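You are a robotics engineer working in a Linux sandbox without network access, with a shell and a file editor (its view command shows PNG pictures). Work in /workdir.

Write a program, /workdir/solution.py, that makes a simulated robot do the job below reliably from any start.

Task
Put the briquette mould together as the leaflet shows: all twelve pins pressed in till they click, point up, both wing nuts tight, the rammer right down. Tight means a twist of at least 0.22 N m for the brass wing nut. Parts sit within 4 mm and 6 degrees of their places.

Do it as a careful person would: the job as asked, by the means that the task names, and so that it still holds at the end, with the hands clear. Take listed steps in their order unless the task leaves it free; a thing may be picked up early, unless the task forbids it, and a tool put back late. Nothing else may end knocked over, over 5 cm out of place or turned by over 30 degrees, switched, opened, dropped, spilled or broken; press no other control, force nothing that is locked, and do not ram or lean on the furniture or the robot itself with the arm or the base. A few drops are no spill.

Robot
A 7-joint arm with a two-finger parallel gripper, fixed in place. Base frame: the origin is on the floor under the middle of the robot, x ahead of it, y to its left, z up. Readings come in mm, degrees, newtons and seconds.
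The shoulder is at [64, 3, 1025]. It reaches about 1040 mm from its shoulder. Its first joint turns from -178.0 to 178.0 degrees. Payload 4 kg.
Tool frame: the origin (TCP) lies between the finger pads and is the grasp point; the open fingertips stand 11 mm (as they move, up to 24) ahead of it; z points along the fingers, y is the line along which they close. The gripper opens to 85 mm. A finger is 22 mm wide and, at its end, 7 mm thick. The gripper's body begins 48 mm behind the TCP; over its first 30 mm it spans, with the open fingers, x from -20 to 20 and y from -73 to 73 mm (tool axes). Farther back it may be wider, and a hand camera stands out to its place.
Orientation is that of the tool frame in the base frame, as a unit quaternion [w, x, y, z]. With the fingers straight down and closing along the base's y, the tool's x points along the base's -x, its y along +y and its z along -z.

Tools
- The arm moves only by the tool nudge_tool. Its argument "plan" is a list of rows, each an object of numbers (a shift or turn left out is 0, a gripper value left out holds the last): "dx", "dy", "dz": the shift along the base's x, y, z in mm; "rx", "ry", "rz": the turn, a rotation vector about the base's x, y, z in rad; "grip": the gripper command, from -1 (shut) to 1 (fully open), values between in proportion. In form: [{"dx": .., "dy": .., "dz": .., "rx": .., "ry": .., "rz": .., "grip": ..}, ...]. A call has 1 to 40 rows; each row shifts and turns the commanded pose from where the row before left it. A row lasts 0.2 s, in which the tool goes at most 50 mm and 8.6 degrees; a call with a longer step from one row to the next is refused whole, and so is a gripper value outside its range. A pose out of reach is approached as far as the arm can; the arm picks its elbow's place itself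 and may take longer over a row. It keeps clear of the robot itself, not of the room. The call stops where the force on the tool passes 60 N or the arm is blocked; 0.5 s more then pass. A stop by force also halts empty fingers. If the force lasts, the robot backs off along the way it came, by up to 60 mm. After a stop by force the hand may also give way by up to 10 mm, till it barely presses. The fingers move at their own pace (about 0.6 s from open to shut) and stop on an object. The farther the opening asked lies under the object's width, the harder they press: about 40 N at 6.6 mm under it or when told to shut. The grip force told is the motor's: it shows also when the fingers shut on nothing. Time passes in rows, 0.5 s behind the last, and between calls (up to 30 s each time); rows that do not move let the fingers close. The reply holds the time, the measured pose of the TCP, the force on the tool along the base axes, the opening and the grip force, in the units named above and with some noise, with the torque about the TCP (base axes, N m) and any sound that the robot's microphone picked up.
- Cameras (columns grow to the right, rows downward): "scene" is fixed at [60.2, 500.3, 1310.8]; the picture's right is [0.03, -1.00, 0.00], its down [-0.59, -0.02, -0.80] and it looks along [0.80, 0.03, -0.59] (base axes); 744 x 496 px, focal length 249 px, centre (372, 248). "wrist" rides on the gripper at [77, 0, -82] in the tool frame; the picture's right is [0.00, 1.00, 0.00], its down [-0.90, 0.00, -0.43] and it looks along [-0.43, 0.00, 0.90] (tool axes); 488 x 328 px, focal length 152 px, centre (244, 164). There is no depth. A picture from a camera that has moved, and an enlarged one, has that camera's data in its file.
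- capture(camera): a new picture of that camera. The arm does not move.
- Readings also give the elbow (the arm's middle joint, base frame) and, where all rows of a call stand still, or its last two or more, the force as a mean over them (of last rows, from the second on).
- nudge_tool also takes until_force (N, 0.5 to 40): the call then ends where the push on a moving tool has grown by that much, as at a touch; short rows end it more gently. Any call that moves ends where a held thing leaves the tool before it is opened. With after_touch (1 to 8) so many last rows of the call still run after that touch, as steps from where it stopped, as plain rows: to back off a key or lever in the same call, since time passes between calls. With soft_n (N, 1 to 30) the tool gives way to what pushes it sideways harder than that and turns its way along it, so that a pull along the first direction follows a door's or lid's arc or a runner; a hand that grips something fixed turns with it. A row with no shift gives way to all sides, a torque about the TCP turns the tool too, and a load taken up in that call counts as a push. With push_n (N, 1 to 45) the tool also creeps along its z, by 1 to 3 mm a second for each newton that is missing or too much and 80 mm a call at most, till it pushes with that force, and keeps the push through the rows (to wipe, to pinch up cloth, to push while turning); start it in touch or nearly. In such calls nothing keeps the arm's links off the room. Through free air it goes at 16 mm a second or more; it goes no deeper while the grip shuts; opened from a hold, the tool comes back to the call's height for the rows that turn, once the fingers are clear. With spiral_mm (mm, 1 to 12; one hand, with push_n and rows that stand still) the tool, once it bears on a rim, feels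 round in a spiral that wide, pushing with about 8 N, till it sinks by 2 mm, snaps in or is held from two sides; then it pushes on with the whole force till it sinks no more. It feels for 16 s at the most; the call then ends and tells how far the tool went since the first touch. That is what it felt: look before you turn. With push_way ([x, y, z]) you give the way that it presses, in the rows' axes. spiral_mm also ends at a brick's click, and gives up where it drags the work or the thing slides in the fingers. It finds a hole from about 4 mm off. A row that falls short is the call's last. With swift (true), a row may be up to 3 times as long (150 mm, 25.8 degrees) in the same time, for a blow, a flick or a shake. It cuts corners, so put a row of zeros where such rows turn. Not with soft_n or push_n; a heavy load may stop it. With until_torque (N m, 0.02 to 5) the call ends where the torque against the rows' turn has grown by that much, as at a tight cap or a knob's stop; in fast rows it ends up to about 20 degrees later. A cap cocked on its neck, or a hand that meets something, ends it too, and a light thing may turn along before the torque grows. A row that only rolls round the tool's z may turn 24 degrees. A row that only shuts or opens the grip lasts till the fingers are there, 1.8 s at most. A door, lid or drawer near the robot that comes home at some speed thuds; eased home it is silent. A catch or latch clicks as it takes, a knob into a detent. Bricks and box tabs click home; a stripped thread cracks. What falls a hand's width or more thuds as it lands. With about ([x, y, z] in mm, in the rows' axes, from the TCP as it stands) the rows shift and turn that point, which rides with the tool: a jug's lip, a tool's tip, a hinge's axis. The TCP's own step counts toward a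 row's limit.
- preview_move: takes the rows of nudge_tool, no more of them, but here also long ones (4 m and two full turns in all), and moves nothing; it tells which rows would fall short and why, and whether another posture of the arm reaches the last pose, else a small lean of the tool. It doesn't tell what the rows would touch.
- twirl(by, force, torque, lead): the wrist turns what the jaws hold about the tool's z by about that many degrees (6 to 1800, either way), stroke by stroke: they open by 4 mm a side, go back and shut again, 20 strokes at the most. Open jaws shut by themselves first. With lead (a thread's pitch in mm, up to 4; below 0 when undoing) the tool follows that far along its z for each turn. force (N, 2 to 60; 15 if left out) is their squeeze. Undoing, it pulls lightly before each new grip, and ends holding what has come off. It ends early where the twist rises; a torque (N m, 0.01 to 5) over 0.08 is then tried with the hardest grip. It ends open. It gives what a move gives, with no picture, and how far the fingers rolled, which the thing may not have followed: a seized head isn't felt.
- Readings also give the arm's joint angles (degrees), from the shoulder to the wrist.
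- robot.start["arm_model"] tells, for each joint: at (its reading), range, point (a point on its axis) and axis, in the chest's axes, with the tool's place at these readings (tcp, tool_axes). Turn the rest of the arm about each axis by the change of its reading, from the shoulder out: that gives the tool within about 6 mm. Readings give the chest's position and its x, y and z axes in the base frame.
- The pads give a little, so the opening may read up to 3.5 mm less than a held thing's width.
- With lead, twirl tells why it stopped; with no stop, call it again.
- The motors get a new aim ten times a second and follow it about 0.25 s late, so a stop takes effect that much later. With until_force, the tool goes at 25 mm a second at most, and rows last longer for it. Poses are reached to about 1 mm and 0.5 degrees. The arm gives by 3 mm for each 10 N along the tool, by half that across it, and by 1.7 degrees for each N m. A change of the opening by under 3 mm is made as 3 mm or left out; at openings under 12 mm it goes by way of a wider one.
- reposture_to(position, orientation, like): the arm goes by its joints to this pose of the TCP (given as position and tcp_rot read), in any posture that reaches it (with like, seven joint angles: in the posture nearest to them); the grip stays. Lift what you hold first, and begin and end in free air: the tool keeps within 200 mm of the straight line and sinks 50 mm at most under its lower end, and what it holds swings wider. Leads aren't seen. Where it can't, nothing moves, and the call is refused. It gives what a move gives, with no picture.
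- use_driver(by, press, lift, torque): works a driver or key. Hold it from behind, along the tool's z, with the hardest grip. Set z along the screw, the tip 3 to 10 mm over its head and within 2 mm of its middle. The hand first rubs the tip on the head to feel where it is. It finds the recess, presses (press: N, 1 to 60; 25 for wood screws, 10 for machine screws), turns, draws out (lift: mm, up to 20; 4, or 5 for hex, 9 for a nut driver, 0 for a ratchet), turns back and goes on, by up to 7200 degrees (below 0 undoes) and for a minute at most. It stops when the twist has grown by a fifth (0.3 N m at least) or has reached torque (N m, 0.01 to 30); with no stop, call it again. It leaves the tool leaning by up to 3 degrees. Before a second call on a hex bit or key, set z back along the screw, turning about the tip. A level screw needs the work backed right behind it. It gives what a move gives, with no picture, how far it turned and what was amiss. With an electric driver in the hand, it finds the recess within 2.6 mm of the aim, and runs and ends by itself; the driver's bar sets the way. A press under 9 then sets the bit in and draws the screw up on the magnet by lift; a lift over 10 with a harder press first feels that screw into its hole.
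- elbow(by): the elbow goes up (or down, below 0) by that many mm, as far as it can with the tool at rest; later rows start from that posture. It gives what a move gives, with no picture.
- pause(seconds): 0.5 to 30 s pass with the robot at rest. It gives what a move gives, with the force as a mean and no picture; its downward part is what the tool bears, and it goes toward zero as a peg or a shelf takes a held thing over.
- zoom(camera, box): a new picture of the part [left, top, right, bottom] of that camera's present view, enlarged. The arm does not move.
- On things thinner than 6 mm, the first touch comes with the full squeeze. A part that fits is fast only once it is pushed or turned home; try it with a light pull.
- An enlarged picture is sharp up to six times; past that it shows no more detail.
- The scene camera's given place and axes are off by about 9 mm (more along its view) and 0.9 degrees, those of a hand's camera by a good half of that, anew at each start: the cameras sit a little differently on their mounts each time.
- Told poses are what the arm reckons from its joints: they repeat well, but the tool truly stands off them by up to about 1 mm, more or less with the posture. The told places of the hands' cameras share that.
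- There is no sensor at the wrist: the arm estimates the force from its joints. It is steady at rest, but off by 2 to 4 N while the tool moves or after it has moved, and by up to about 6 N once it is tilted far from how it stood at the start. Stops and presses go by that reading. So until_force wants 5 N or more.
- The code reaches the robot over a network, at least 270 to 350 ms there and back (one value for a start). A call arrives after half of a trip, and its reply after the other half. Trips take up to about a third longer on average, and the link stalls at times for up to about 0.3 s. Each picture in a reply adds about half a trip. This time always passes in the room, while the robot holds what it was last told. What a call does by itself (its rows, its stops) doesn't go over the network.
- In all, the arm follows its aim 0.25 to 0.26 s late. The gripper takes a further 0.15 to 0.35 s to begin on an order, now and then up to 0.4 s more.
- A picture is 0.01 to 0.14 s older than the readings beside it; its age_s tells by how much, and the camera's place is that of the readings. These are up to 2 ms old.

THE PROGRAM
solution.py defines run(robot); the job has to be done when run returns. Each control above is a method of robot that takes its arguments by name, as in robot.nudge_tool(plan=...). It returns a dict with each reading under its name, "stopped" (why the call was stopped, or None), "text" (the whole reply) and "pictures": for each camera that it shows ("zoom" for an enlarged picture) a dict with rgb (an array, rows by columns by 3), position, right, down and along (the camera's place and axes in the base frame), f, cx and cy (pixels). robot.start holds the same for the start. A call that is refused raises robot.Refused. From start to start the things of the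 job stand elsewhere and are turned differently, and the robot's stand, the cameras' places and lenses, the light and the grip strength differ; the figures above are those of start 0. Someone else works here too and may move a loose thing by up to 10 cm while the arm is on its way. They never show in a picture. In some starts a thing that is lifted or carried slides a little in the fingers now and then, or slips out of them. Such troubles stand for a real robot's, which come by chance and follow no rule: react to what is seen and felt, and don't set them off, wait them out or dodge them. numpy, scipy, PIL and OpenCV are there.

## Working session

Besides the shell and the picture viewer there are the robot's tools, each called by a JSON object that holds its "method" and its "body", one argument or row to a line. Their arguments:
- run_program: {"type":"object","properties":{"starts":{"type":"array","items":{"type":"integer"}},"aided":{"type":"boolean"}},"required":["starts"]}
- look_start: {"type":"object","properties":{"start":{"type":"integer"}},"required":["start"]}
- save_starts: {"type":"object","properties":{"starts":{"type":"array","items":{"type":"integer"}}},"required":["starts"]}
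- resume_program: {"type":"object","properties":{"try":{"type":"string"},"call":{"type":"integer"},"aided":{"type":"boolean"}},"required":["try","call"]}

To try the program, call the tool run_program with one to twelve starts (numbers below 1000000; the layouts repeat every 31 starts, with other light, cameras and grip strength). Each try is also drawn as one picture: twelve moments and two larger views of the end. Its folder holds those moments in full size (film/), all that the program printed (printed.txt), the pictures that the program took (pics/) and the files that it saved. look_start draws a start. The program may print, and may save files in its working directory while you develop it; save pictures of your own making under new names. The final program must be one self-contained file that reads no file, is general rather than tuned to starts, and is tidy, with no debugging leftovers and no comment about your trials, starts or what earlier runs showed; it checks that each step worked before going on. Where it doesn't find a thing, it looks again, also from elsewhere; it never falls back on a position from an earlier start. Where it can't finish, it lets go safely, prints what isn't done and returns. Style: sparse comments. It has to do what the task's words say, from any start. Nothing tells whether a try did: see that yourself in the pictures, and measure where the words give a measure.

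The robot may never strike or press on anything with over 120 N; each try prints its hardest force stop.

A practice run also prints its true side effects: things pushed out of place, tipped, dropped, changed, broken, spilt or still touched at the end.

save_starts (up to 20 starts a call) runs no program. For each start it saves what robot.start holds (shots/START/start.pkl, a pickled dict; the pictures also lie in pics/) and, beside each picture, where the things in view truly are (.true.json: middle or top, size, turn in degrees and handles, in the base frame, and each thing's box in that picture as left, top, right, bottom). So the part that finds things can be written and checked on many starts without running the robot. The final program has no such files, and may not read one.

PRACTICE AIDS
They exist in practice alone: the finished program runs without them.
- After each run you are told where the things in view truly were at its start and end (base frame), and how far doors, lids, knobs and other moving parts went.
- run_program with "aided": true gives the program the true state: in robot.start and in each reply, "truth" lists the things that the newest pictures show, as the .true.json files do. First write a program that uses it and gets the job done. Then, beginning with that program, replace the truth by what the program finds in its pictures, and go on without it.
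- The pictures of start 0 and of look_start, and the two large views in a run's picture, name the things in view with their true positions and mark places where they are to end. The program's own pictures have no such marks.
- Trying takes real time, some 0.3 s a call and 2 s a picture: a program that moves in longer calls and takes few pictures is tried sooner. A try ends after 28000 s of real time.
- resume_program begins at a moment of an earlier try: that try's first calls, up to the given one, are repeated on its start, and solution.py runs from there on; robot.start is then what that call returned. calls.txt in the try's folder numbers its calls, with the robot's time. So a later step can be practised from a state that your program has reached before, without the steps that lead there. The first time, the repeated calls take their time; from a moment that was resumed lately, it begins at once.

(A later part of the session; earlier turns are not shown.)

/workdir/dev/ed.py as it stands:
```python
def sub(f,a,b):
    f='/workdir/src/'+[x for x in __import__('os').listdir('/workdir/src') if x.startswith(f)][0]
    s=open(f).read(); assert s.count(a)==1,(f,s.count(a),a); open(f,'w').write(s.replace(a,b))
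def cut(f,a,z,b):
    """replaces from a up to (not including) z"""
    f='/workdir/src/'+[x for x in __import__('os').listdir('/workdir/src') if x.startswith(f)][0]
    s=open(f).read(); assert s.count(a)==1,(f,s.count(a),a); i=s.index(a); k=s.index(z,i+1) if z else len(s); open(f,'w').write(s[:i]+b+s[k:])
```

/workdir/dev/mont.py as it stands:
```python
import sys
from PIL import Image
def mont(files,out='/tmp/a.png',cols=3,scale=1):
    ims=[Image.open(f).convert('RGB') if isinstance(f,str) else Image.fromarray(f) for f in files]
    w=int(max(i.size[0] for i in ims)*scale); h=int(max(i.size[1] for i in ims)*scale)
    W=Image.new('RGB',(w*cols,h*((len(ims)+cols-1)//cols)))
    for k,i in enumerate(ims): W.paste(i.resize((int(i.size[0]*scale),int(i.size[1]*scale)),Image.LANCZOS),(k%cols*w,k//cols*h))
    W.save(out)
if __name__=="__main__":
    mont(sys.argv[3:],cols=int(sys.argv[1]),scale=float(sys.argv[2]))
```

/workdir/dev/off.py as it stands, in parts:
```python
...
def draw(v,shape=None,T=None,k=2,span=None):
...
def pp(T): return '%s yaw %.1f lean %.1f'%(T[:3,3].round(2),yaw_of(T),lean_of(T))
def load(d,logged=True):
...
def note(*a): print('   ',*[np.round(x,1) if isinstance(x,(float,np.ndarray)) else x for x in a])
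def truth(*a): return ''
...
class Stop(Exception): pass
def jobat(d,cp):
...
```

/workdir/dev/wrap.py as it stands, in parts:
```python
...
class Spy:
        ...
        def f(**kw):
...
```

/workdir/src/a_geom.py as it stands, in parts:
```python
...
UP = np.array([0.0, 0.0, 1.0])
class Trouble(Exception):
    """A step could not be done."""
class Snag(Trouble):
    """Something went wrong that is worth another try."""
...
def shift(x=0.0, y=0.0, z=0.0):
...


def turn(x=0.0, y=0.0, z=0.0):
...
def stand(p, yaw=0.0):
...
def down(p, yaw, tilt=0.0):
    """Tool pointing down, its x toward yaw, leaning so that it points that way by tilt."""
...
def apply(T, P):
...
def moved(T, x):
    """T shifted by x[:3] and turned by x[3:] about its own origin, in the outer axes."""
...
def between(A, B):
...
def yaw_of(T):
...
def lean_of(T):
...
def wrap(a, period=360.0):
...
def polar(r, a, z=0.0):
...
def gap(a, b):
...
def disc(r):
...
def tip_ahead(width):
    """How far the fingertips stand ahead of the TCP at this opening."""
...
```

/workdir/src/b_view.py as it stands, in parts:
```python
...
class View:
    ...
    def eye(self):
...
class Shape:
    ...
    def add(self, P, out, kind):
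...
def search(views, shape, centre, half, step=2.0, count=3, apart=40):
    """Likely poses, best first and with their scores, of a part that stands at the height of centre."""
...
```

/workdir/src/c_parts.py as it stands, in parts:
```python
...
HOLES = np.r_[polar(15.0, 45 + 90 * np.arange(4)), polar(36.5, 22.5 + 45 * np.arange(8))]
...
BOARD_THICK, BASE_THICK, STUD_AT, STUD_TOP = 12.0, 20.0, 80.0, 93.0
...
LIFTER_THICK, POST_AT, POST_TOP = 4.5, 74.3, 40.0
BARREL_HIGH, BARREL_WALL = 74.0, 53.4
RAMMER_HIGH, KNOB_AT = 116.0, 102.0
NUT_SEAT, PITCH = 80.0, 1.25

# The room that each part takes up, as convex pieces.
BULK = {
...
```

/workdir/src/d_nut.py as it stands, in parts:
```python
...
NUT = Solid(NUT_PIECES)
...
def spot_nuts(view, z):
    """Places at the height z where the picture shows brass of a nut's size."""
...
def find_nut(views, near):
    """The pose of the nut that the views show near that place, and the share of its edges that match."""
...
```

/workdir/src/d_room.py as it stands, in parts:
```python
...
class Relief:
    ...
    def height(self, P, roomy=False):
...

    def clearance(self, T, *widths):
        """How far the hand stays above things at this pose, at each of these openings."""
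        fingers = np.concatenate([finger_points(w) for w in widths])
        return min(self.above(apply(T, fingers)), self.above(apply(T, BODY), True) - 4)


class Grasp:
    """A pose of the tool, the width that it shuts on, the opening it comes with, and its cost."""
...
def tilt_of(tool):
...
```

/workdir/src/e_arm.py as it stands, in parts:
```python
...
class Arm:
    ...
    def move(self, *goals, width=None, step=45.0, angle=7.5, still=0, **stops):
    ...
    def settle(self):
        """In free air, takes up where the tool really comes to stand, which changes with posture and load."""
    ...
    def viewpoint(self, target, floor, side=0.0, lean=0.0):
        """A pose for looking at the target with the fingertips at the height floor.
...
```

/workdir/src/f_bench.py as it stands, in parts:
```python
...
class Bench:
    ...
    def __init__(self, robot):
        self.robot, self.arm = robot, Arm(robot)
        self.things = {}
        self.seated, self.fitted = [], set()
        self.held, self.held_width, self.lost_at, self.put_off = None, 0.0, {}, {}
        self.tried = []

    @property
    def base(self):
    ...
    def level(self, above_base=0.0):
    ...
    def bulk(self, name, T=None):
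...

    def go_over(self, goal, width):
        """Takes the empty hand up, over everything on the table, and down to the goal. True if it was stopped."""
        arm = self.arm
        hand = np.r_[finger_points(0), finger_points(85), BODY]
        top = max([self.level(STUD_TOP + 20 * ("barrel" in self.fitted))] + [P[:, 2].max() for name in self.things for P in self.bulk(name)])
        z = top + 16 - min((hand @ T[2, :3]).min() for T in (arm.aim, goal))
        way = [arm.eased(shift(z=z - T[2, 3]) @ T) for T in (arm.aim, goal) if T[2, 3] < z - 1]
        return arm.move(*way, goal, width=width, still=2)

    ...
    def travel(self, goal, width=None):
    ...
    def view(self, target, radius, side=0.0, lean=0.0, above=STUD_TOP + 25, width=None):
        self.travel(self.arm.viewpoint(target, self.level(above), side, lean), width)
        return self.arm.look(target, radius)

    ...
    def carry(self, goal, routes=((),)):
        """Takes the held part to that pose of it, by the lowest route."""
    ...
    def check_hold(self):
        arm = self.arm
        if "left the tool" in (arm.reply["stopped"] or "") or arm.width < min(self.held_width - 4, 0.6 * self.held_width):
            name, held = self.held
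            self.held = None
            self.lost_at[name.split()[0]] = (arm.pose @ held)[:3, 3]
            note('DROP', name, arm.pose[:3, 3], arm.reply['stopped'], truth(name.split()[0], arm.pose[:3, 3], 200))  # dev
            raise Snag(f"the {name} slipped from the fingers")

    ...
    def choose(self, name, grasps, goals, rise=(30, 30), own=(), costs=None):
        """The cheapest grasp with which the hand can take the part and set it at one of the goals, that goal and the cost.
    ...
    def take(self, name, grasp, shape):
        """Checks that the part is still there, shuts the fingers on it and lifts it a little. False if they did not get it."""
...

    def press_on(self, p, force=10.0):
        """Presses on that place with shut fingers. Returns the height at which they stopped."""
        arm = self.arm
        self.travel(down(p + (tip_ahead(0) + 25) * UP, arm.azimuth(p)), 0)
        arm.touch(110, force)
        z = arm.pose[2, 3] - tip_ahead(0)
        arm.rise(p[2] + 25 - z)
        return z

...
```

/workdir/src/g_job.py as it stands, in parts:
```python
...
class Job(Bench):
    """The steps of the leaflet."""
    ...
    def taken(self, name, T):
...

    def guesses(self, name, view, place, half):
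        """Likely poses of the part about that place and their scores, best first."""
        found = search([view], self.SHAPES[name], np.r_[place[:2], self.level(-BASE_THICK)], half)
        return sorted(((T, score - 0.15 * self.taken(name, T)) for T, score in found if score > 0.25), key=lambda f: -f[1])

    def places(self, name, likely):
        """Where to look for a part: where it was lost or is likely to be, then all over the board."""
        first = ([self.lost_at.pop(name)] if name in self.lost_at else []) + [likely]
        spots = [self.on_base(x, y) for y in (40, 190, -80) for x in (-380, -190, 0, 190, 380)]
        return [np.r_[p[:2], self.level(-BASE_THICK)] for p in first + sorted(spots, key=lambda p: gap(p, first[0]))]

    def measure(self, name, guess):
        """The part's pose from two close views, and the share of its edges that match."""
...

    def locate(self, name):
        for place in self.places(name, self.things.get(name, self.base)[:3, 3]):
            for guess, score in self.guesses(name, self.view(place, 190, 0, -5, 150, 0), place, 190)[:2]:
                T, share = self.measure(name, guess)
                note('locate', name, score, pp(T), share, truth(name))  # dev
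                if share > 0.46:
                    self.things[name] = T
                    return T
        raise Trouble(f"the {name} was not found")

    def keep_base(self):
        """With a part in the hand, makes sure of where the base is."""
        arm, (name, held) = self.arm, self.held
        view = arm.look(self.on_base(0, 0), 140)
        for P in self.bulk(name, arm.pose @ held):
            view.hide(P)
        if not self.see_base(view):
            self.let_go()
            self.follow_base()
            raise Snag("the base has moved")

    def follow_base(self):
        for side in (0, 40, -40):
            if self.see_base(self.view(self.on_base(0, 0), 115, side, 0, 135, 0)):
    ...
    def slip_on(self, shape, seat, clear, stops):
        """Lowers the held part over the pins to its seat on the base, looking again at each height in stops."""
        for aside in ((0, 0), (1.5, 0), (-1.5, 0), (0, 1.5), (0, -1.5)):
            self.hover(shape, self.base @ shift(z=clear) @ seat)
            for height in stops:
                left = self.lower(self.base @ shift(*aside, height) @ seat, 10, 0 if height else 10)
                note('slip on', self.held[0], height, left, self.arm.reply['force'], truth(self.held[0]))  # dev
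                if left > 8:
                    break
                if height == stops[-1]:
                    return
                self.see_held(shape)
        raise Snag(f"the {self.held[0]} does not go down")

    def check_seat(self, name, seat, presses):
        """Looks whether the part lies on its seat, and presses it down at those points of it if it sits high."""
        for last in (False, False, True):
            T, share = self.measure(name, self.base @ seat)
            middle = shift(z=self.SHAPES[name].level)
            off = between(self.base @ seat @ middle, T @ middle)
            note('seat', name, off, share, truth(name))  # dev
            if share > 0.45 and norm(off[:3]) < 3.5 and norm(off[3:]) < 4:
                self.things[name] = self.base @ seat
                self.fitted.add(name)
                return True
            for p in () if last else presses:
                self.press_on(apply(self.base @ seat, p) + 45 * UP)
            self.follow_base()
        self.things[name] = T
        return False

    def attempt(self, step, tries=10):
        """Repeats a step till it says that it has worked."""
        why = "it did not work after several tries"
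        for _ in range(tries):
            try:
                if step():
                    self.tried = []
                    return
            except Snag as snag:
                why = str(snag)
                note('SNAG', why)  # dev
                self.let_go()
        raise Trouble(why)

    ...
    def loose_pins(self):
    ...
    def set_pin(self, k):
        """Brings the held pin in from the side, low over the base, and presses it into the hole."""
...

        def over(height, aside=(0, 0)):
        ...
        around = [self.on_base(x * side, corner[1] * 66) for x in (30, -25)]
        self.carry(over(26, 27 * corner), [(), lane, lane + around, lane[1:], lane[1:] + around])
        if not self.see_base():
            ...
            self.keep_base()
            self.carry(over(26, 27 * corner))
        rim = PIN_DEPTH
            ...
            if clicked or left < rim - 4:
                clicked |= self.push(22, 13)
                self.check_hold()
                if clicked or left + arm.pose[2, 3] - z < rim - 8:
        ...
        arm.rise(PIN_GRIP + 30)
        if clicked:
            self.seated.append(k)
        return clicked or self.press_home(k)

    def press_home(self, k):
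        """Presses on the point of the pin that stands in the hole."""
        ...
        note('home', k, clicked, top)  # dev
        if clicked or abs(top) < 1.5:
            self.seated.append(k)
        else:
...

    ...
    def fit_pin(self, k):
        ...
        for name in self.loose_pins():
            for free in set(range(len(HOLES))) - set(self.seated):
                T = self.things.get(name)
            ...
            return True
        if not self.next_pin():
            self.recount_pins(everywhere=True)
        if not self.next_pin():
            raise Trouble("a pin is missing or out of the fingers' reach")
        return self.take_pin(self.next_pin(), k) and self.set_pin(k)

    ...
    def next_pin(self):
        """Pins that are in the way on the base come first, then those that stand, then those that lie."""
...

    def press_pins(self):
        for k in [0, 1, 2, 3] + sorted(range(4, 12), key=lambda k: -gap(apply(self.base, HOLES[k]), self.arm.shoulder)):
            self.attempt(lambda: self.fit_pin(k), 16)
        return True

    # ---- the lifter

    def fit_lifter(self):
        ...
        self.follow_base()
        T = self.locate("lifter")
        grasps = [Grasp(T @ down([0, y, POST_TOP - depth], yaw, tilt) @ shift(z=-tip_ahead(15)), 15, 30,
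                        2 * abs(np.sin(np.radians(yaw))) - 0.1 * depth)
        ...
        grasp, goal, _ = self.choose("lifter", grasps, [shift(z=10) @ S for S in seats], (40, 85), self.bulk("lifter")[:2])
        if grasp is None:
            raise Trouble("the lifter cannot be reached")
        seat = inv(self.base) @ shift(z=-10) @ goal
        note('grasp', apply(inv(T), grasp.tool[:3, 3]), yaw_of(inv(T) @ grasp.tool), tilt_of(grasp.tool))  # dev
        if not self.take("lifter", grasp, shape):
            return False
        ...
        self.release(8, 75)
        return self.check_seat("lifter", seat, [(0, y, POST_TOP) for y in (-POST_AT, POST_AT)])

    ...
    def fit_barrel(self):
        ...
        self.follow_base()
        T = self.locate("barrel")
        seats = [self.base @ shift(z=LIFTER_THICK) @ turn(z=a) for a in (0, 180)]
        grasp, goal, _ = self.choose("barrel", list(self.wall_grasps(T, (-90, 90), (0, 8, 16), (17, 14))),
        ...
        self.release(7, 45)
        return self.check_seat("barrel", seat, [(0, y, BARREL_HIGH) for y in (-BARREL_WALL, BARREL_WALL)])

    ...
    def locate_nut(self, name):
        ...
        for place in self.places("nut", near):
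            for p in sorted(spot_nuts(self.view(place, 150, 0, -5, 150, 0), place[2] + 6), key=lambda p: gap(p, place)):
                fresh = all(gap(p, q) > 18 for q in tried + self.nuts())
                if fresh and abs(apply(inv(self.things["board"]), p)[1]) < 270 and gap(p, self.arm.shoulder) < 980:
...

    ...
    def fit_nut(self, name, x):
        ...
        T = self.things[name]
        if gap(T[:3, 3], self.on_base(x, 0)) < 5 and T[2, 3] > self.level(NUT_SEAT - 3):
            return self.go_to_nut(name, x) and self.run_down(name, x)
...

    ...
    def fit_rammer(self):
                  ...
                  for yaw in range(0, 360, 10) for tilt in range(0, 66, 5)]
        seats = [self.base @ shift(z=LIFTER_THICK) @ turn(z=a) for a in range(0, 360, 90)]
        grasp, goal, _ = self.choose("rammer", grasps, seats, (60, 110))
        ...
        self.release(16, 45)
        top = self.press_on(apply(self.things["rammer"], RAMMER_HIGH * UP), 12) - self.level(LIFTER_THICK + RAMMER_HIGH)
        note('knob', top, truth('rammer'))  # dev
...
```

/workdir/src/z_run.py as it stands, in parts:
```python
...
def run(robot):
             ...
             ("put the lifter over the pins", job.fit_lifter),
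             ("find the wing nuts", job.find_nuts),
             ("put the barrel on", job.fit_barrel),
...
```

```bash
cd /workdir; cat > /tmp/e1.py <<'E'
exec(open('/workdir/dev/ed.py').read())
sub('f_','self.seated, self.fitted = [], set()','self.seated, self.fitted = set(), set()')
sub('f_','''    def go_over(self, goal, width):''','''    def ceiling(self):
        return max(P[:, 2].max() for name in self.things for P in self.bulk(name))

    def go_over(self, goal, width):''')
sub('f_','''        top = max([self.level(STUD_TOP + 20 * ("barrel" in self.fitted))] + [P[:, 2].max() for name in self.things for P in self.bulk(name)])
''','''        top = max(self.level(STUD_TOP + 20 * ("barrel" in self.fitted)), self.ceiling())
''')
sub('f_','''self.arm.viewpoint(target, self.level(above), side, lean), width)''','''self.arm.viewpoint(target, max(self.level(above), self.ceiling() + 8), side, lean), width)''')
sub('f_','''            self.held = None
            self.lost_at[name.split()[0]] = (arm.pose @ held)[:3, 3]
''','''            self.held, T = None, arm.pose @ held
            if name in ("lifter", "barrel", "rammer"):
                self.things[name] = stand(np.r_[T[:2, 3], self.relief().height(T[:3, 3] + disc(50)).max()], yaw_of(T))
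            else:
                self.lost_at[name.split()[0]] = T[:3, 3]
''')
sub('f_','''    def press_on(self, p, force=10.0):''','''    def shove(self, name):
        """Sweeps a small part that the fingers can't grip toward open ground. False if there is no way to."""
        arm, relief, pieces = self.arm, self.relief(name), self.bulk(name)
        points, best = np.concatenate(pieces), (None, None, np.inf)
        foot = np.r_[points[:, :2].mean(0), max(points[:, 2].min(), relief.height(points).min())]
        for way in polar(1.0, np.arange(0, 360, 22.5)):
            start, end = foot + (((points - foot) @ way).min() - 15) * way, foot + 55 * way
            free = relief.height(np.linspace(foot + 12 * way, end, 9)[:, None] + disc(7)).max() < foot[2] + 4
            if free and apply(inv(self.things["board"]), end)[1] > min(apply(inv(self.things["board"]), foot)[1], -100):
                crowd = 6 * (relief.height(end + disc(70)) > foot[2] + 10).mean()
                tools = [down(start + (3 + tilt / 6) * UP, yaw, tilt) @ shift(z=-tip_ahead(0)) for yaw in range(0, 360, 30) for tilt in range(0, 61, 15)]
                option = self.choose(name, [Grasp(T, 0, 0, crowd) for T in tools], [shift(*70 * way) @ self.things[name]], own=pieces)
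                best = min(best, option, key=lambda found: found[2])
        push, goal, _ = best
        note('shove', name, push and (apply(inv(self.base), push.tool[:3, 3]), tilt_of(push.tool), apply(inv(self.base), goal[:3, 3])))  # dev
        if push is None:
            return False
        self.tried.append(push.tool)
        self.travel(push.tool @ shift(z=-35), 0)
        if not arm.move(push.tool, step=5, until_force=9):
            arm.move(goal @ inv(self.things[name]) @ push.tool, step=5, until_force=9)
            self.things[name] = moved(self.things[name], 0.8 * between(push.tool, arm.aim))
        arm.move(arm.aim @ shift(z=-35), step=15, still=1)
        arm.settle()
        return True

    def press_on(self, p, force=10.0):''')
sub('d_r','''    def clearance(self, T, *widths):''','''    def hit(self, eye, p, above):
        """Where the line of sight to p comes down to that height over the things."""
        ray = np.linspace(eye, p + 0.1 * (p - eye), 300)
        return ray[np.argmax(ray[:, 2] < self.height(ray) + above)]

    def clearance(self, T, *widths):''')
cut('g_','    def guesses(self','    def places(','''    def guesses(self, name, view, place, half, heights=(-BASE_THICK,)):
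        """Likely poses of the part about that place and their scores, best first."""
        found = [f for z in heights for f in search([view], self.SHAPES[name], np.r_[place[:2], self.level(z)], half)]
        return sorted(((T, score - 0.15 * self.taken(name, T)) for T, score in found if score > 0.25), key=lambda f: -f[1])

''')
cut('g_','    def locate(self','    def keep_base','''    def locate(self, name):
        """Finds the part on the board or, where it may have fallen there, on the base."""
        for place in self.places(name, self.things.get(name, self.base)[:3, 3]):
            on_base = gap(place, self.base[:3, 3]) < 130
            view = self.view(place, 190, 0, -5, 150, 0)
            guesses = self.guesses(name, view, place, 190, (-BASE_THICK, 0, 22, 45, 69)[:1 + 4 * on_base])
            for guess in [self.base @ SEATS[name]] * on_base + [T for T, _ in guesses[:2 + 2 * on_base]]:
                T, share = self.measure(name, guess)
                note('locate', name, pp(guess), pp(T), share, truth(name))  # dev
                if share > 0.46:
                    self.things[name] = T
                    return T
        raise Trouble(f"the {name} was not found")

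''')
sub('c_par','''# The room that each''','''SEATS = {"lifter": np.eye(4), "barrel": shift(z=LIFTER_THICK), "rammer": shift(z=LIFTER_THICK)}

# The room that each''')
sub('g_','''    def attempt(self, step, tries=10):''','''    def over_seat(self, T):
        """True if a part with that pose lies in line with its seat, however high."""
        return gap(T[:3, 3], self.base[:3, 3]) < 7 and abs(wrap(yaw_of(T) - yaw_of(self.base), 180)) < 6 and lean_of(T) < 15

    def attempt(self, step, tries=18):''')
sub('g_','self.fit_pin(k), 16)','self.fit_pin(k))')
cut('g_','    def check_seat','    def over_seat','''    def check_seat(self, name, presses):
        """Looks whether the part lies on its seat, and presses it down at those points of it if it sits high."""
        seat, middle = SEATS[name] @ turn(z=180 * (self.things[name][:3, 0] @ self.base[:3, 0] < 0)), shift(z=self.SHAPES[name].level)
        for last in (False, False, True):
            T, share = self.measure(name, self.base @ seat)
            off = between(self.base @ seat @ middle, T @ middle)
            note('seat', name, off, share, truth(name))  # dev
            if share > 0.45 and norm(off[:3]) < 3.5 and norm(off[3:]) < 4:
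                self.things[name] = self.base @ seat
                self.fitted.add(name)
                return True
            for p in () if last else presses:
                self.press_on(apply(self.base @ seat, p) + 60 * UP)
            self.follow_base()
        return False

''')
sub('g_','''        T = self.locate("lifter")
''','''        T, posts = self.locate("lifter"), [(0, y, POST_TOP) for y in (-POST_AT, POST_AT)]
        if self.over_seat(T):
            if self.check_seat("lifter", posts):
                return True
            T = self.locate("lifter")
''')
sub('g_','''self.check_seat("lifter", seat, [(0, y, POST_TOP) for y in (-POST_AT, POST_AT)])''','''self.check_seat("lifter", posts)''')
sub('g_','''        T = self.locate("barrel")
''','''        T, rim = self.locate("barrel"), [(0, y, BARREL_HIGH) for y in (-BARREL_WALL, BARREL_WALL)]
        if self.over_seat(T):
            if self.check_seat("barrel", rim):
                return True
            T = self.locate("barrel")
''')
sub('g_','''self.check_seat("barrel", seat, [(0, y, BARREL_HIGH) for y in (-BARREL_WALL, BARREL_WALL)])''','''self.check_seat("barrel", rim)''')
sub('g_','''seats = [self.base @ shift(z=LIFTER_THICK) @ turn(z=a) for a in (0, 180)]''','''seats = [self.base @ SEATS["barrel"] @ turn(z=a) for a in (0, 180)]''')
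sub('g_','''seats = [self.base @ shift(z=LIFTER_THICK) @ turn(z=a) for a in range(0, 360, 90)]''','''seats = [self.base @ SEATS["rammer"] @ turn(z=a) for a in range(0, 360, 90)]''')
sub('g_','''        self.follow_base()
        T = self.locate("rammer")
''','''        self.follow_base()
        if "rammer" in self.things and gap(self.things["rammer"][:3, 3], self.base[:3, 3]) < 20 and self.press_rammer(20):
            return True
        T = self.locate("rammer")
''')
cut('g_','''        top = self.press_on(apply(self.things["rammer"]''',None,'''        return self.press_rammer(12)

    def press_rammer(self, force):
        """Presses on the knob. True if the rammer is right down."""
        knob = np.r_[self.base[:2, 3], self.things["rammer"][2, 3] + RAMMER_HIGH]
        top = self.press_on(knob, force) - self.level(LIFTER_THICK + RAMMER_HIGH)
        note('knob', top, truth('rammer'))  # dev
        return abs(top) < 3
''')
# pins
sub('g_','''        self.carry(over(26, 27 * corner), [(), lane''','''        beside = np.maximum(HOLES[k] + 27 * corner, (-99, -42, 0)) - HOLES[k]
        self.carry(over(26, beside), [(), lane''')
sub('g_','''            self.carry(over(26, 27 * corner))''','''            self.carry(over(26, beside))''')
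sub('g_','''                clicked |= self.push(22, 13)
''','''                clicked = (clicked or self.push(22, 13)) | self.push(22, 13)
''')
sub('g_','''        if clicked:
            self.seated.append(k)''','''        if clicked:
            self.seated.add(k)''')
sub('g_','''            self.seated.append(k)
        else:
            self.lost_at["pin"] = hole''','''            self.seated.add(k)
        else:
            self.seated.discard(k)
            self.lost_at["pin"] = hole''')
sub('g_','set(range(len(HOLES))) - set(self.seated)','set(range(len(HOLES))) - self.seated')
sub('g_','''        if not self.next_pin():
            raise Trouble("a pin is missing or out of the fingers' reach")
''','''        if not self.next_pin():
            if not any(self.shove(name) for name in self.loose_pins()):
                raise Trouble("a pin is missing or out of the fingers' reach")
            self.put_off = {}
''')
sub('g_','''        for k in [0, 1, 2, 3] + sorted(range(4, 12), key=lambda k: -gap(apply(self.base, HOLES[k]), self.arm.shoulder)):
''','''        rack = apply(inv(self.base), self.things["rack"][:3, 3])
        for k in [0, 1, 2, 3] + sorted(range(4, 12), key=lambda k: (-round(HOLES[k, 1]), -gap(HOLES[k], rack))):
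''')
sub('g_','''    # ---- the lifter
''','''    def check_pins(self):
        """A lifter that was raised on the pins again may have drawn some out."""
        if self.raised_on_pins and not all([self.press_home(k) for k in range(len(HOLES))]):
            raise Snag("a pin does not go home")
        return True

    # ---- the lifter
''')
sub('f_','''        self.tried = []

''','''        self.tried, self.raised_on_pins = [], False

''')
sub('g_','''        if not self.take("lifter", grasp, shape):''','''        self.raised_on_pins |= gap(T[:3, 3], self.base[:3, 3]) < 50
        if not self.take("lifter", grasp, shape):''')
sub('g_','''                if left > 8:
                    break
''','''                if left > 8:
                    self.raised_on_pins = True
                    break
''')
sub('z_','''             ("find the wing nuts", job.find_nuts),''','''             ("check the pins", job.check_pins),
             ("find the wing nuts", job.find_nuts),''')
# nuts
sub('g_','''            for p in sorted(spot_nuts(self.view(place, 150, 0, -5, 150, 0), place[2] + 6), key=lambda p: gap(p, place)):
''','''            view, relief = self.view(place, 150, 0, -5, 150, 0), self.relief()
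            for p in sorted((relief.hit(view.eye, p, 8) for p in spot_nuts(view, place[2] + 6)), key=lambda p: gap(p, place)):
''')
sub('g_','''        if grasp is None:
            raise Trouble("a wing nut cannot be reached")
        if self.take(name, grasp, NUT):''','''        if grasp is None:
            if not self.shove(name):
                raise Trouble("a wing nut cannot be reached")
        elif self.take(name, grasp, NUT):''')
sub('g_','''< 5 and T[2, 3] > self.level(NUT_SEAT - 3):''','''< 5 and NUT_SEAT - 3 < T[2, 3] - self.level() < STUD_TOP - 2:''')
E
python /tmp/e1.py && cat > /tmp/m4.py <<'E'
exec(open('/workdir/dev/off.py').read())
j,V=jobat('runs/027_start11','7')
T,sh=find_nut(V[-3:],np.array([538.5,256.4,752.6])); j.things['nut 0']=T
def trav(*a): raise Stop()
j.travel=trav; t=time.time()
try: print(j.shove('nut 0'))
except Stop: print(time.time()-t)
j,V=jobat('runs/027_start15','8')
v=[v for v in V if 629<v.n<638]; print([(x.n,x.tag) for x in v]); R=j.relief()
for x in v[:1]:
    for p in spot_nuts(x,j.level(-14)): print(apply(inv(j.base),p),apply(inv(j.base),R.hit(x.eye,p,8)))
mont([draw(x,k=1) for x in v[:1]],cols=1)
E
python /tmp/m4.py
```

```text
    shove nut 0 (array([128.93, -61.09,   9.54]), 30.0, array([127.71,  50.1 ,  -5.9 ]))
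0.2581653594970703
[(632, 'view/locate_nut'), (634, 'view/measure_nut'), (636, 'view/measure_nut')]
[-76.85 -18.21 -14.  ] [-79.18   0.25 100.88]
[-305.53 -154.08  -14.  ] [-314.72 -161.42  -24.9 ]
```

```bash
cd /workdir; cat > /tmp/e2.py <<'E'
exec(open('/workdir/dev/ed.py').read())
cut('g_','    def check_pins','    # ---- the lifter','''    def check_pins(self):
        """A lifter that was raised again on the pins may have drawn some out."""
        self.doubted = {k for k in self.doubted if not self.press_home(k)}
        return not self.doubted

''')
sub('f_','self.tried, self.raised_on_pins = [], False','self.tried, self.doubted = [], set()')
sub('g_','''        self.raised_on_pins |= gap(T[:3, 3], self.base[:3, 3]) < 50
''','''        if gap(T[:3, 3], self.base[:3, 3]) < 50:
            self.doubted = set(self.seated)
''')
sub('g_','self.raised_on_pins = True','self.doubted = set(self.seated)')
sub('g_','''            self.seated.discard(k)
            self.lost_at["pin"] = hole
        return k in self.seated''','''            self.lost_at["pin"] = hole
        return home''')
sub('g_','''        if clicked or abs(top) < 1.5:
''','''        if home := clicked or abs(top) < 1.5:
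''')
E
python /tmp/e2.py; cat > /tmp/m5.py <<'E'
exec(open('/workdir/dev/off.py').read())
for d in ['runs/026_start3','runs/026_start6','runs/026_start8','runs/027_start14']:
    j,V=jobat(d,'7'); D=pickle.load(open(d+'/log.pkl','rb')); cp={k:v[0] for k,v in D['state']['cp'].items()}
    before=[v for v in V if v.n>cp['4'] and 'follow_base' in v.tag][:1]
    M=[v for v in V if v.tag=='view/measure' or 'listcomp' in v.tag]
    sl=[v for v in M if v.n<=cp['5']][-2:]; sb=[v for v in M if v.n<=cp['7']][-2:]
    def meas(name,views,guess):
        it=iter(views*2); j.view=lambda *a:next(it); T,s=j.measure(name,guess); return round(s,2),between(guess,T)[:3].round().tolist()
    print(d,'lifter absent',meas('lifter',before*2,j.base),'present',meas('lifter',sl,j.base),'barrel absent',meas('barrel',sl,j.base@SEATS['barrel']))
    print('   rammer absent',[meas('rammer',sb,j.base@shift(z=z)) for z in (-6,4.5,22,45,60,69)])
E
python /tmp/m5.py
```

```text
runs/026_start3 lifter absent (0.28, [1.0, 2.0, 8.0]) present (0.57, [-1.0, 1.0, 1.0]) barrel absent (0.19, [-9.0, 6.0, -7.0])
   rammer absent [(0.43, [-1.0, 0.0, 2.0]), (0.32, [-1.0, -0.0, -2.0]), (0.28, [-1.0, -0.0, 2.0]), (0.28, [-2.0, 0.0, -2.0]), (0.27, [-2.0, -2.0, 3.0]), (0.29, [-2.0, 0.0, 10.0])]
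runs/026_start6 lifter absent (0.22, [0.0, 1.0, -0.0]) present (0.62, [0.0, -0.0, -1.0]) barrel absent (0.15, [5.0, -6.0, -9.0])
   rammer absent [(0.39, [-0.0, -1.0, 2.0]), (0.33, [-0.0, -1.0, -6.0]), (0.31, [-1.0, -0.0, 7.0]), (0.34, [0.0, -1.0, -2.0]), (0.3, [-2.0, -3.0, 13.0]), (0.3, [-1.0, -2.0, 11.0])]
runs/026_start8 lifter absent (0.22, [0.0, 0.0, -7.0]) present (0.52, [1.0, -1.0, -0.0]) barrel absent (0.22, [-7.0, 4.0, -10.0])
   rammer absent [(0.34, [0.0, -2.0, 3.0]), (0.34, [-1.0, -2.0, 0.0]), (0.29, [1.0, -1.0, -0.0]), (0.24, [-1.0, -1.0, 2.0]), (0.32, [-3.0, -3.0, 9.0]), (0.26, [-2.0, -0.0, 10.0])]
runs/027_start14 lifter absent (0.29, [0.0, -0.0, -7.0]) present (0.63, [0.0, -1.0, 0.0]) barrel absent (0.18, [3.0, -6.0, -3.0])
   rammer absent [(0.39, [-0.0, -0.0, 5.0]), (0.36, [-0.0, -1.0, -1.0]), (0.32, [-0.0, 0.0, 4.0]), (0.33, [-1.0, -0.0, -2.0]), (0.28, [-1.0, -1.0, -9.0]), (0.23, [-1.0, -1.0, 10.0])]
```

```bash
cd /workdir; for n in lifter barrel rammer; do echo $n; cat runs/02[0-7]_*/notes.txt | grep "] locate $n" | sed -E 's/.* l[0-9.]+ ([0-9.]+) .*/\1/' | sort -n | tr '\n' ' '; echo; cat runs/02[0-7]_*/notes.txt | grep "] seat $n" | sed -E 's/.*\] ([0-9.]+) \[.*/\1/' | sort -n | tr '\n' ' '; echo; done
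```

```text
lifter
0.14 0.21 0.23 0.28 0.31 0.35 0.36 0.37 0.37 0.38 0.4 0.45 0.45 0.45 0.47 0.47 0.55 0.58 0.58 0.59 0.59 0.59 0.6 0.66 0.69 0.73 0.81 0.81 0.82 0.82 0.83 0.83 0.84 0.84 0.85 0.85 0.87 0.87 0.88 0.9 
0.52 0.52 0.55 0.56 0.57 0.57 0.58 0.58 0.58 0.59 0.6 0.6 0.61 0.62 0.63 0.63 
barrel
0.53 0.53 0.54 0.54 0.57 0.61 0.62 0.63 0.64 0.67 0.67 0.68 0.68 0.69 0.7 0.7 0.71 0.72 0.72 0.74 0.74 0.75 0.76 0.76 0.77 0.79 0.79 0.8 0.84 0.84 0.85 0.86 
0.46 0.49 0.54 0.55 0.56 0.57 0.58 0.6 0.6 0.63 0.63 0.64 0.66 0.67 0.67 0.79 
rammer
0.51 0.53 0.53 0.54 0.57 0.58 0.58 0.6 0.61 0.62 0.62 0.67 0.71 0.72 0.76 
```

```bash
cd /workdir; grep "] locate lifter" runs/02[0-7]_*/notes.txt | grep -E " l[0-9.]+ 0\.[0-5]" | cut -c6-170; grep "] seat barrel" runs/02[0-7]_*/notes.txt | grep -E "\] 0\.(4|5[0-5])" | cut -c6-170
```

```text
026_start5/notes.txt:[184 391] locate lifter 0.37 [505.2 672.4 754.3] y163.2 l0.0 0.38 [([689.0, 272.0, 767.0], -45.0, 0)]
026_start5/notes.txt:[190 404] locate lifter 0.29 [504.9 672.4 754.2] y163.3 l0.0 0.31 [([689.0, 272.0, 767.0], -45.0, 0)]
026_start5/notes.txt:[196 416] locate lifter 0.4 [505.1 672.7 754.3] y73.2 l0.0 0.37 [([689.0, 272.0, 767.0], -45.0, 0)]
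026_start5/notes.txt:[202 428] locate lifter 0.25 [505.1 672.5 754.3] y73.2 l0.0 0.35 [([689.0, 272.0, 767.0], -45.0, 0)]
026_start5/notes.txt:[210 443] locate lifter 0.41 [503.5 673.9 749.7] y165.2 l15.0 0.21 [([689.0, 272.0, 767.0], -45.0, 0)]
026_start5/notes.txt:[218 457] locate lifter 0.25 [520.9 408.  753.3] y39.8 l0.0 0.14 [([689.0, 272.0, 767.0], -45.0, 0)]
027_start10/notes.txt:[317 703] locate lifter 0.3 [538.3 351.  746.9] y137.1 l0.0 0.23 [([538.0, 354.0, 787.0], -45.0, 0)]
027_start10/notes.txt:[323 715] locate lifter 0.28 [538.7 352.2 760.3] y134.8 l10.4 0.37 [([538.0, 354.0, 787.0], -45.0, 0)]
027_start10/notes.txt:[351 764] locate lifter 0.28 [538.  352.9 761. ] y134.6 l9.3 0.36 [([537.0, 354.0, 787.0], -45.0, 0)]
027_start10/notes.txt:[359 778] locate lifter 0.28 [537.4 353.8 766.2] y135.0 l0.3 0.58 [([537.0, 354.0, 787.0], -45.0, 0)]
027_start10/notes.txt:[377 810] locate lifter 0.26 [534.8 351.9 756.3] y134.0 l17.7 0.28 [([537.0, 353.0, 787.0], -45.0, 0)]
027_start10/notes.txt:[383 822] locate lifter 0.27 [537.3 353.3 764.5] y135.3 l3.8 0.45 [([537.0, 353.0, 787.0], -45.0, 0)]
027_start10/notes.txt:[391 836] locate lifter 0.29 [537.1 353.5 765.8] y135.5 l0.0 0.58 [([537.0, 353.0, 787.0], -45.0, 0)]
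027_start10/notes.txt:[411 870] locate lifter 0.26 [537.9 352.8 761.6] y134.6 l9.0 0.4 [([537.0, 354.0, 787.0], -45.0, 0)]
027_start10/notes.txt:[419 884] locate lifter 0.27 [537.4 354.  766.3] y135.0 l0.2 0.59 [([537.0, 354.0, 787.0], -45.0, 0)]
027_start10/notes.txt:[444 924] locate lifter 0.32 [530.9 348.9 766. ] y133.7 l0.2 0.55 [([531.0, 349.0, 787.0], -46.0, 0)]
027_start10/notes.txt:[468 961] locate lifter 0.26 [530.9 349.  766.4] y133.5 l0.1 0.59 [([531.0, 349.0, 787.0], -46.0, 0)]
027_start10/notes.txt:[496 1007] locate lifter 0.24 [455.2 640.7 753.7] y8.7 l0.0 0.45 [([530.0, 349.0, 787.0], -46.0, 0)]
027_start10/notes.txt:[508 1031] locate lifter 0.34 [455.3 640.9 753.4] y98.7 l0.0 0.47 [([530.0, 349.0, 787.0], -46.0, 0)]
027_start10/notes.txt:[522 1058] locate lifter 0.25 [455.  641.1 753.4] y8.7 l0.0 0.45 [([530.0, 349.0, 787.0], -46.0, 0)]
027_start10/notes.txt:[528 1070] locate lifter 0.36 [455.3 640.8 754.2] y8.7 l0.0 0.47 [([530.0, 349.0, 787.0], -46.0, 0)]
027_start14/notes.txt:[278 614] locate lifter 0.75 [519.1 256.4 758.9] y75.8 l9.0 0.59 [([521.0, 254.0, 779.0], -104.0, 8)]
025_start1/notes.txt:[272 554] seat barrel [ 0.9  0.6  2.7  0.  -0.  -0.5] 0.55 [([502.0, 318.0, 809.0], -45.0, 0)]
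026_start3/notes.txt:[354 754] seat barrel [ 0.2 -0.1  3.   0.  -0.  -0.3] 0.49 [([503.0, 317.0, 809.0], 135.0, 0)]
026_start9/notes.txt:[292 641] seat barrel [ 1.3  0.2  2.3  0.   0.  -0.2] 0.54 [([503.0, 389.0, 809.0], -45.0, 0)]
027_start14/notes.txt:[343 754] seat barrel [ 1.4  0.1  2.1  0.   0.  -0.7] 0.46 [([432.0, 389.0, 809.0], 134.0, 0)]
```

```bash
cd /workdir; cat > /tmp/m6.py <<'E'
exec(open('/workdir/dev/off.py').read())
ims=[]
for d in ['runs/026_start3','runs/027_start14']:
    j,V=jobat(d,'7'); D=pickle.load(open(d+'/log.pkl','rb')); cp={k:v[0] for k,v in D['state']['cp'].items()}
    M=[v for v in V if v.tag=='view/measure' or 'listcomp' in v.tag]
    sb=[v for v in M if v.n<=cp['7']][-2:]
    ims+=[draw(v,Job.SHAPES['barrel'],j.base@SEATS['barrel'],k=2) for v in sb]
mont(ims,cols=2,scale=0.8)
E
python /tmp/m6.py; sed -n '/^class Shape/,/^def search/p' src/b_view.py
```

```text
class Shape:
    """Edges of a part as seen from above: points with the level direction that leads off the part."""
    TOP, FAR, NEAR, INNER = range(4)

    def __init__(self, tint=None, level=0.0, period=360):
        self.tint, self.level, self.period = tint, level, period
        self.P, self.out, self.kind, self.rods = np.zeros((0, 3)), np.zeros((0, 3)), np.zeros(0), []

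    def add(self, P, out, kind):
        self.P, self.out = np.r_[self.P, P], np.r_[self.out, np.broadcast_to(out, P.shape)]
        self.kind = np.r_[self.kind, np.full(len(P), kind)]

    def ring(self, c, r, kind=TOP, hole=False, keep=None):
        out = polar(1.0, np.linspace(0, 360, int(np.clip(2.2 * r, 18, 110)), endpoint=False))
        if keep is not None:
            out = out[keep(r * out)]
        self.add(np.asarray(c) + r * out, -out if hole else out, kind)

    def line(self, *corners, kind=TOP):
        """Straight edges that have the part on their left."""
        for a, b in zip(corners, corners[1:]):
            self.add(np.linspace(a, b, int(norm(b - a) / 3) + 2), np.cross(b - a, UP) / norm(b - a), kind)

    def rod(self, c, r, z0, z1, sides=True, taper=0.0):
        self.rods.append((np.asarray(c, float)[:2], r, z0, z1, sides, taper))

    def seen_from(self, eye):
        facing = ((eye - self.P) * self.out).sum(1) > 0
        keep = (self.kind == self.TOP) | ((self.kind == self.NEAR) == facing)
        P, out = self.P[keep], self.out[keep]
        along = np.cross(UP, out)
        for c, r, z0, z1, sides, taper in self.rods:
            cosine = (r - taper * (eye[2] - z0)) / max(gap(eye, c), 1e-6)
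            if sides and abs(cosine) < 0.8:
                rise = np.linspace(1, z1 - z0 - 1, int((z1 - z0) / (1.2 if taper else 3)) + 1)[:, None]
                for s in (-1, 1):
                    o = np.tile(polar(1.0, heading(eye[:2] - c) + s * np.degrees(np.arccos(cosine))), (len(rise), 1))
                    P, out = np.r_[P, np.r_[c, z0] + (r - taper * rise) * o + rise * UP], np.r_[out, o]
                    along = np.r_[along, UP - taper * o]
        clear = np.ones(len(P), bool)
        d = eye - P
        for c, r, z0, z1, _, taper in self.rods:
            r -= taper * (z1 - z0)
            t = ((c - P[:, :2]) * d[:, :2]).sum(1) / ((d[:, :2] ** 2).sum(1) + 1e-9)
            lo, hi = np.maximum((z0 - P[:, 2]) / d[:, 2], 0), (z1 - P[:, 2]) / d[:, 2]
            nearest = gap(P + np.clip(t, lo, hi)[:, None] * d, c)
            clear &= (hi < 1e-3) | (nearest > np.where(gap(P, c) > r + 0.1, r + 0.7, r - 0.1))
        return P[clear], along[clear], out[clear]


class Solid:
    """A part made of convex pieces, known by its outline from wherever it is seen."""

    def __init__(self, pieces, tint=None):
        self.pieces, self.tint, self.middle = pieces, tint, np.concatenate(pieces).mean(0)

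    def seen_from(self, eye):
        ahead = (self.middle - eye) / norm(self.middle - eye)
        axes = np.linalg.svd(ahead[None])[2][1:]

        def flat(P):
            return (200 * (P - eye) @ axes.T / ((P - eye) @ ahead)[:, None]).astype(np.float32)
        hulls = [P[cv2.convexHull(flat(P), returnPoints=False)[:, 0]] for P in self.pieces]
        points, along = [], []
        for hull in hulls:
            others = [flat(h) for h in hulls if h is not hull]
            for a, b in zip(hull, np.roll(hull, -1, 0)):
                n = min(int(norm(b - a) / 1.5 + 0.5), 16)
                P = a + np.outer(np.arange(n) + 0.5, b - a) / max(n, 1)
                for p, uv in zip(P, flat(P).tolist() if n else ()):
                    if all(cv2.pointPolygonTest(h, uv, True) < -0.6 for h in others):
                        points.append(p)
                        along.append((b - a) / norm(b - a))
        points, along = np.reshape(points, (-1, 3)), np.reshape(along, (-1, 3))
        out = np.cross(along, ahead)
        return points, along, out * np.sign((out * (points - self.middle)).sum(1))[:, None]


def find_edges(view, shape, T, span):
    """Looks across each edge of the shape, span mm either way: its points, their normals and finds in the picture."""
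    P, along, out = shape.seen_from(apply(inv(T), view.eye))
    uv = view.project(apply(T, P))
    t = view.project(apply(T, P + along)) - uv
    t /= norm(t, axis=1)[:, None] + 1e-9
    n = t[:, ::-1] * [1, -1]
    n *= np.where(((view.project(apply(T, P + out)) - uv) * n).sum(1) < 0, -1, 1)[:, None]
    reach = max(span * view.scale(T[:3, 3]), 2.0)
    s = np.arange(-int(reach) - 2, int(reach) + 3.0)
    grid = uv[:, None, None] + s[:, None, None] * n[:, None, None] + np.array([-1.5, 0, 1.5])[:, None] * t[:, None, None]
    if not len(P):
        return P, n, uv, np.zeros(0)
    ok = view.sample(view.free, grid).min((1, 2)) > 0.99
    line = view.sample(view.rgb, grid).mean(2)
    if shape.tint:
        line = shape.tint(line)
        step = np.maximum(line[:, :-2] - line[:, 2:], 0)
    else:
        step = norm(line[:, :-2] - line[:, 2:], axis=2) / (line[:, 1:-1].sum(2) + 90)
    s, rows = s[1:-1], np.arange(len(P))
    peak = (step[:, 1:-1] >= step[:, :-2]) & (step[:, 1:-1] >= step[:, 2:])
    k = 1 + np.argmax(peak * np.sqrt(step[:, 1:-1]) * np.exp(-0.5 * (s[1:-1] / reach) ** 2), 1)
    a, b, c = step[rows, k - 1], step[rows, k], step[rows, k + 1]
    at = s[k] + np.clip(0.5 * (a - c) / np.minimum(a - 2 * b + c, -1e-9), -0.5, 0.5)
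    weight = np.clip(b / 0.025 - 0.4, 0, 1) * peak[rows, k - 1]
    return P[ok], n[ok], (uv + at[:, None] * n)[ok], weight[ok]


def edge_errors(view, found, T, pose=None):
    P, n, uv, _ = found
    return ((view.project(apply(T, P), pose) - uv) * n).sum(1) / view.scale(T[:3, 3])


def descend(errors, weights, prior, x, width, rounds=4):
    """Robust least squares: errors(x) beyond width count for nothing, x is held to 0 within prior."""
    for _ in range(rounds):
        e = errors(x)
        J = np.stack([(errors(x + 0.01 * d) - e) / 0.01 for d in np.eye(len(x))], 1)
        w = weights * np.clip(1 - (e / width) ** 2, 0, 1) ** 2
        hold = 1.0 / np.asarray(prior, float) ** 2
        x = x - np.linalg.solve(J.T @ (w[:, None] * J) + np.diag(hold), J.T @ (w * e) + hold * x)
    return x


RESTING = (30, 30, 0.3, 0.1, 0.1, 30)
LEVEL = (30, 30, 10, 0.02, 0.02, 30)
FREE = (30, 30, 10, 10, 10, 30)


def fit(views, shape, T0, prior=RESTING, spans=(5, 3, 1.5, 1)):
    """The pose near T0 at which the shape's edges lie on the pictures', and the share of them that do."""
    x = np.zeros(6)
    for span in spans:
        found = [find_edges(v, shape, moved(T0, x), span) for v in views]
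        weights = np.concatenate([f[3] for f in found])
        if len(weights) < 12:
            return T0, 0.0

        def errors(y):
            T = moved(T0, y)
            return np.concatenate([edge_errors(v, f, T) for v, f in zip(views, found)])
        x = descend(errors, weights, prior, x, 1.2 * span)
    close = max(0.45, 0.7 / min(v.scale(T0[:3, 3]) for v in views))
    return moved(T0, x), float((weights * (abs(errors(x)) < close)).mean())


def edge_field(rgb, valid, tint):
    """Edge directions as complex numbers of length up to 1; without a tint their angle is doubled."""
    rgb = cv2.GaussianBlur(rgb, (0, 0), 0.8)
    image = tint(rgb)[..., None] if tint else rgb
    gy, gx = np.gradient(image, axis=(0, 1))
    if tint:
        field = -(gx + 1j * gy)[..., 0]
        field /= abs(field) + 0.012
    else:
        field = ((gx + 1j * gy) ** 2).sum(2) / (rgb.sum(2) + 90) ** 2
        field /= abs(field) + 0.012 ** 2
    return field * ndimage.binary_erosion(valid, iterations=3)


def peaks(score, apart, count):
    top = np.argwhere((score == ndimage.maximum_filter(score, apart)) & (score > 0))
    return [tuple(k) for k in top[np.argsort(-score[tuple(top.T)])[:count]]]


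def search(views, shape, centre, half, step=2.0, count=3, apart=40):
```

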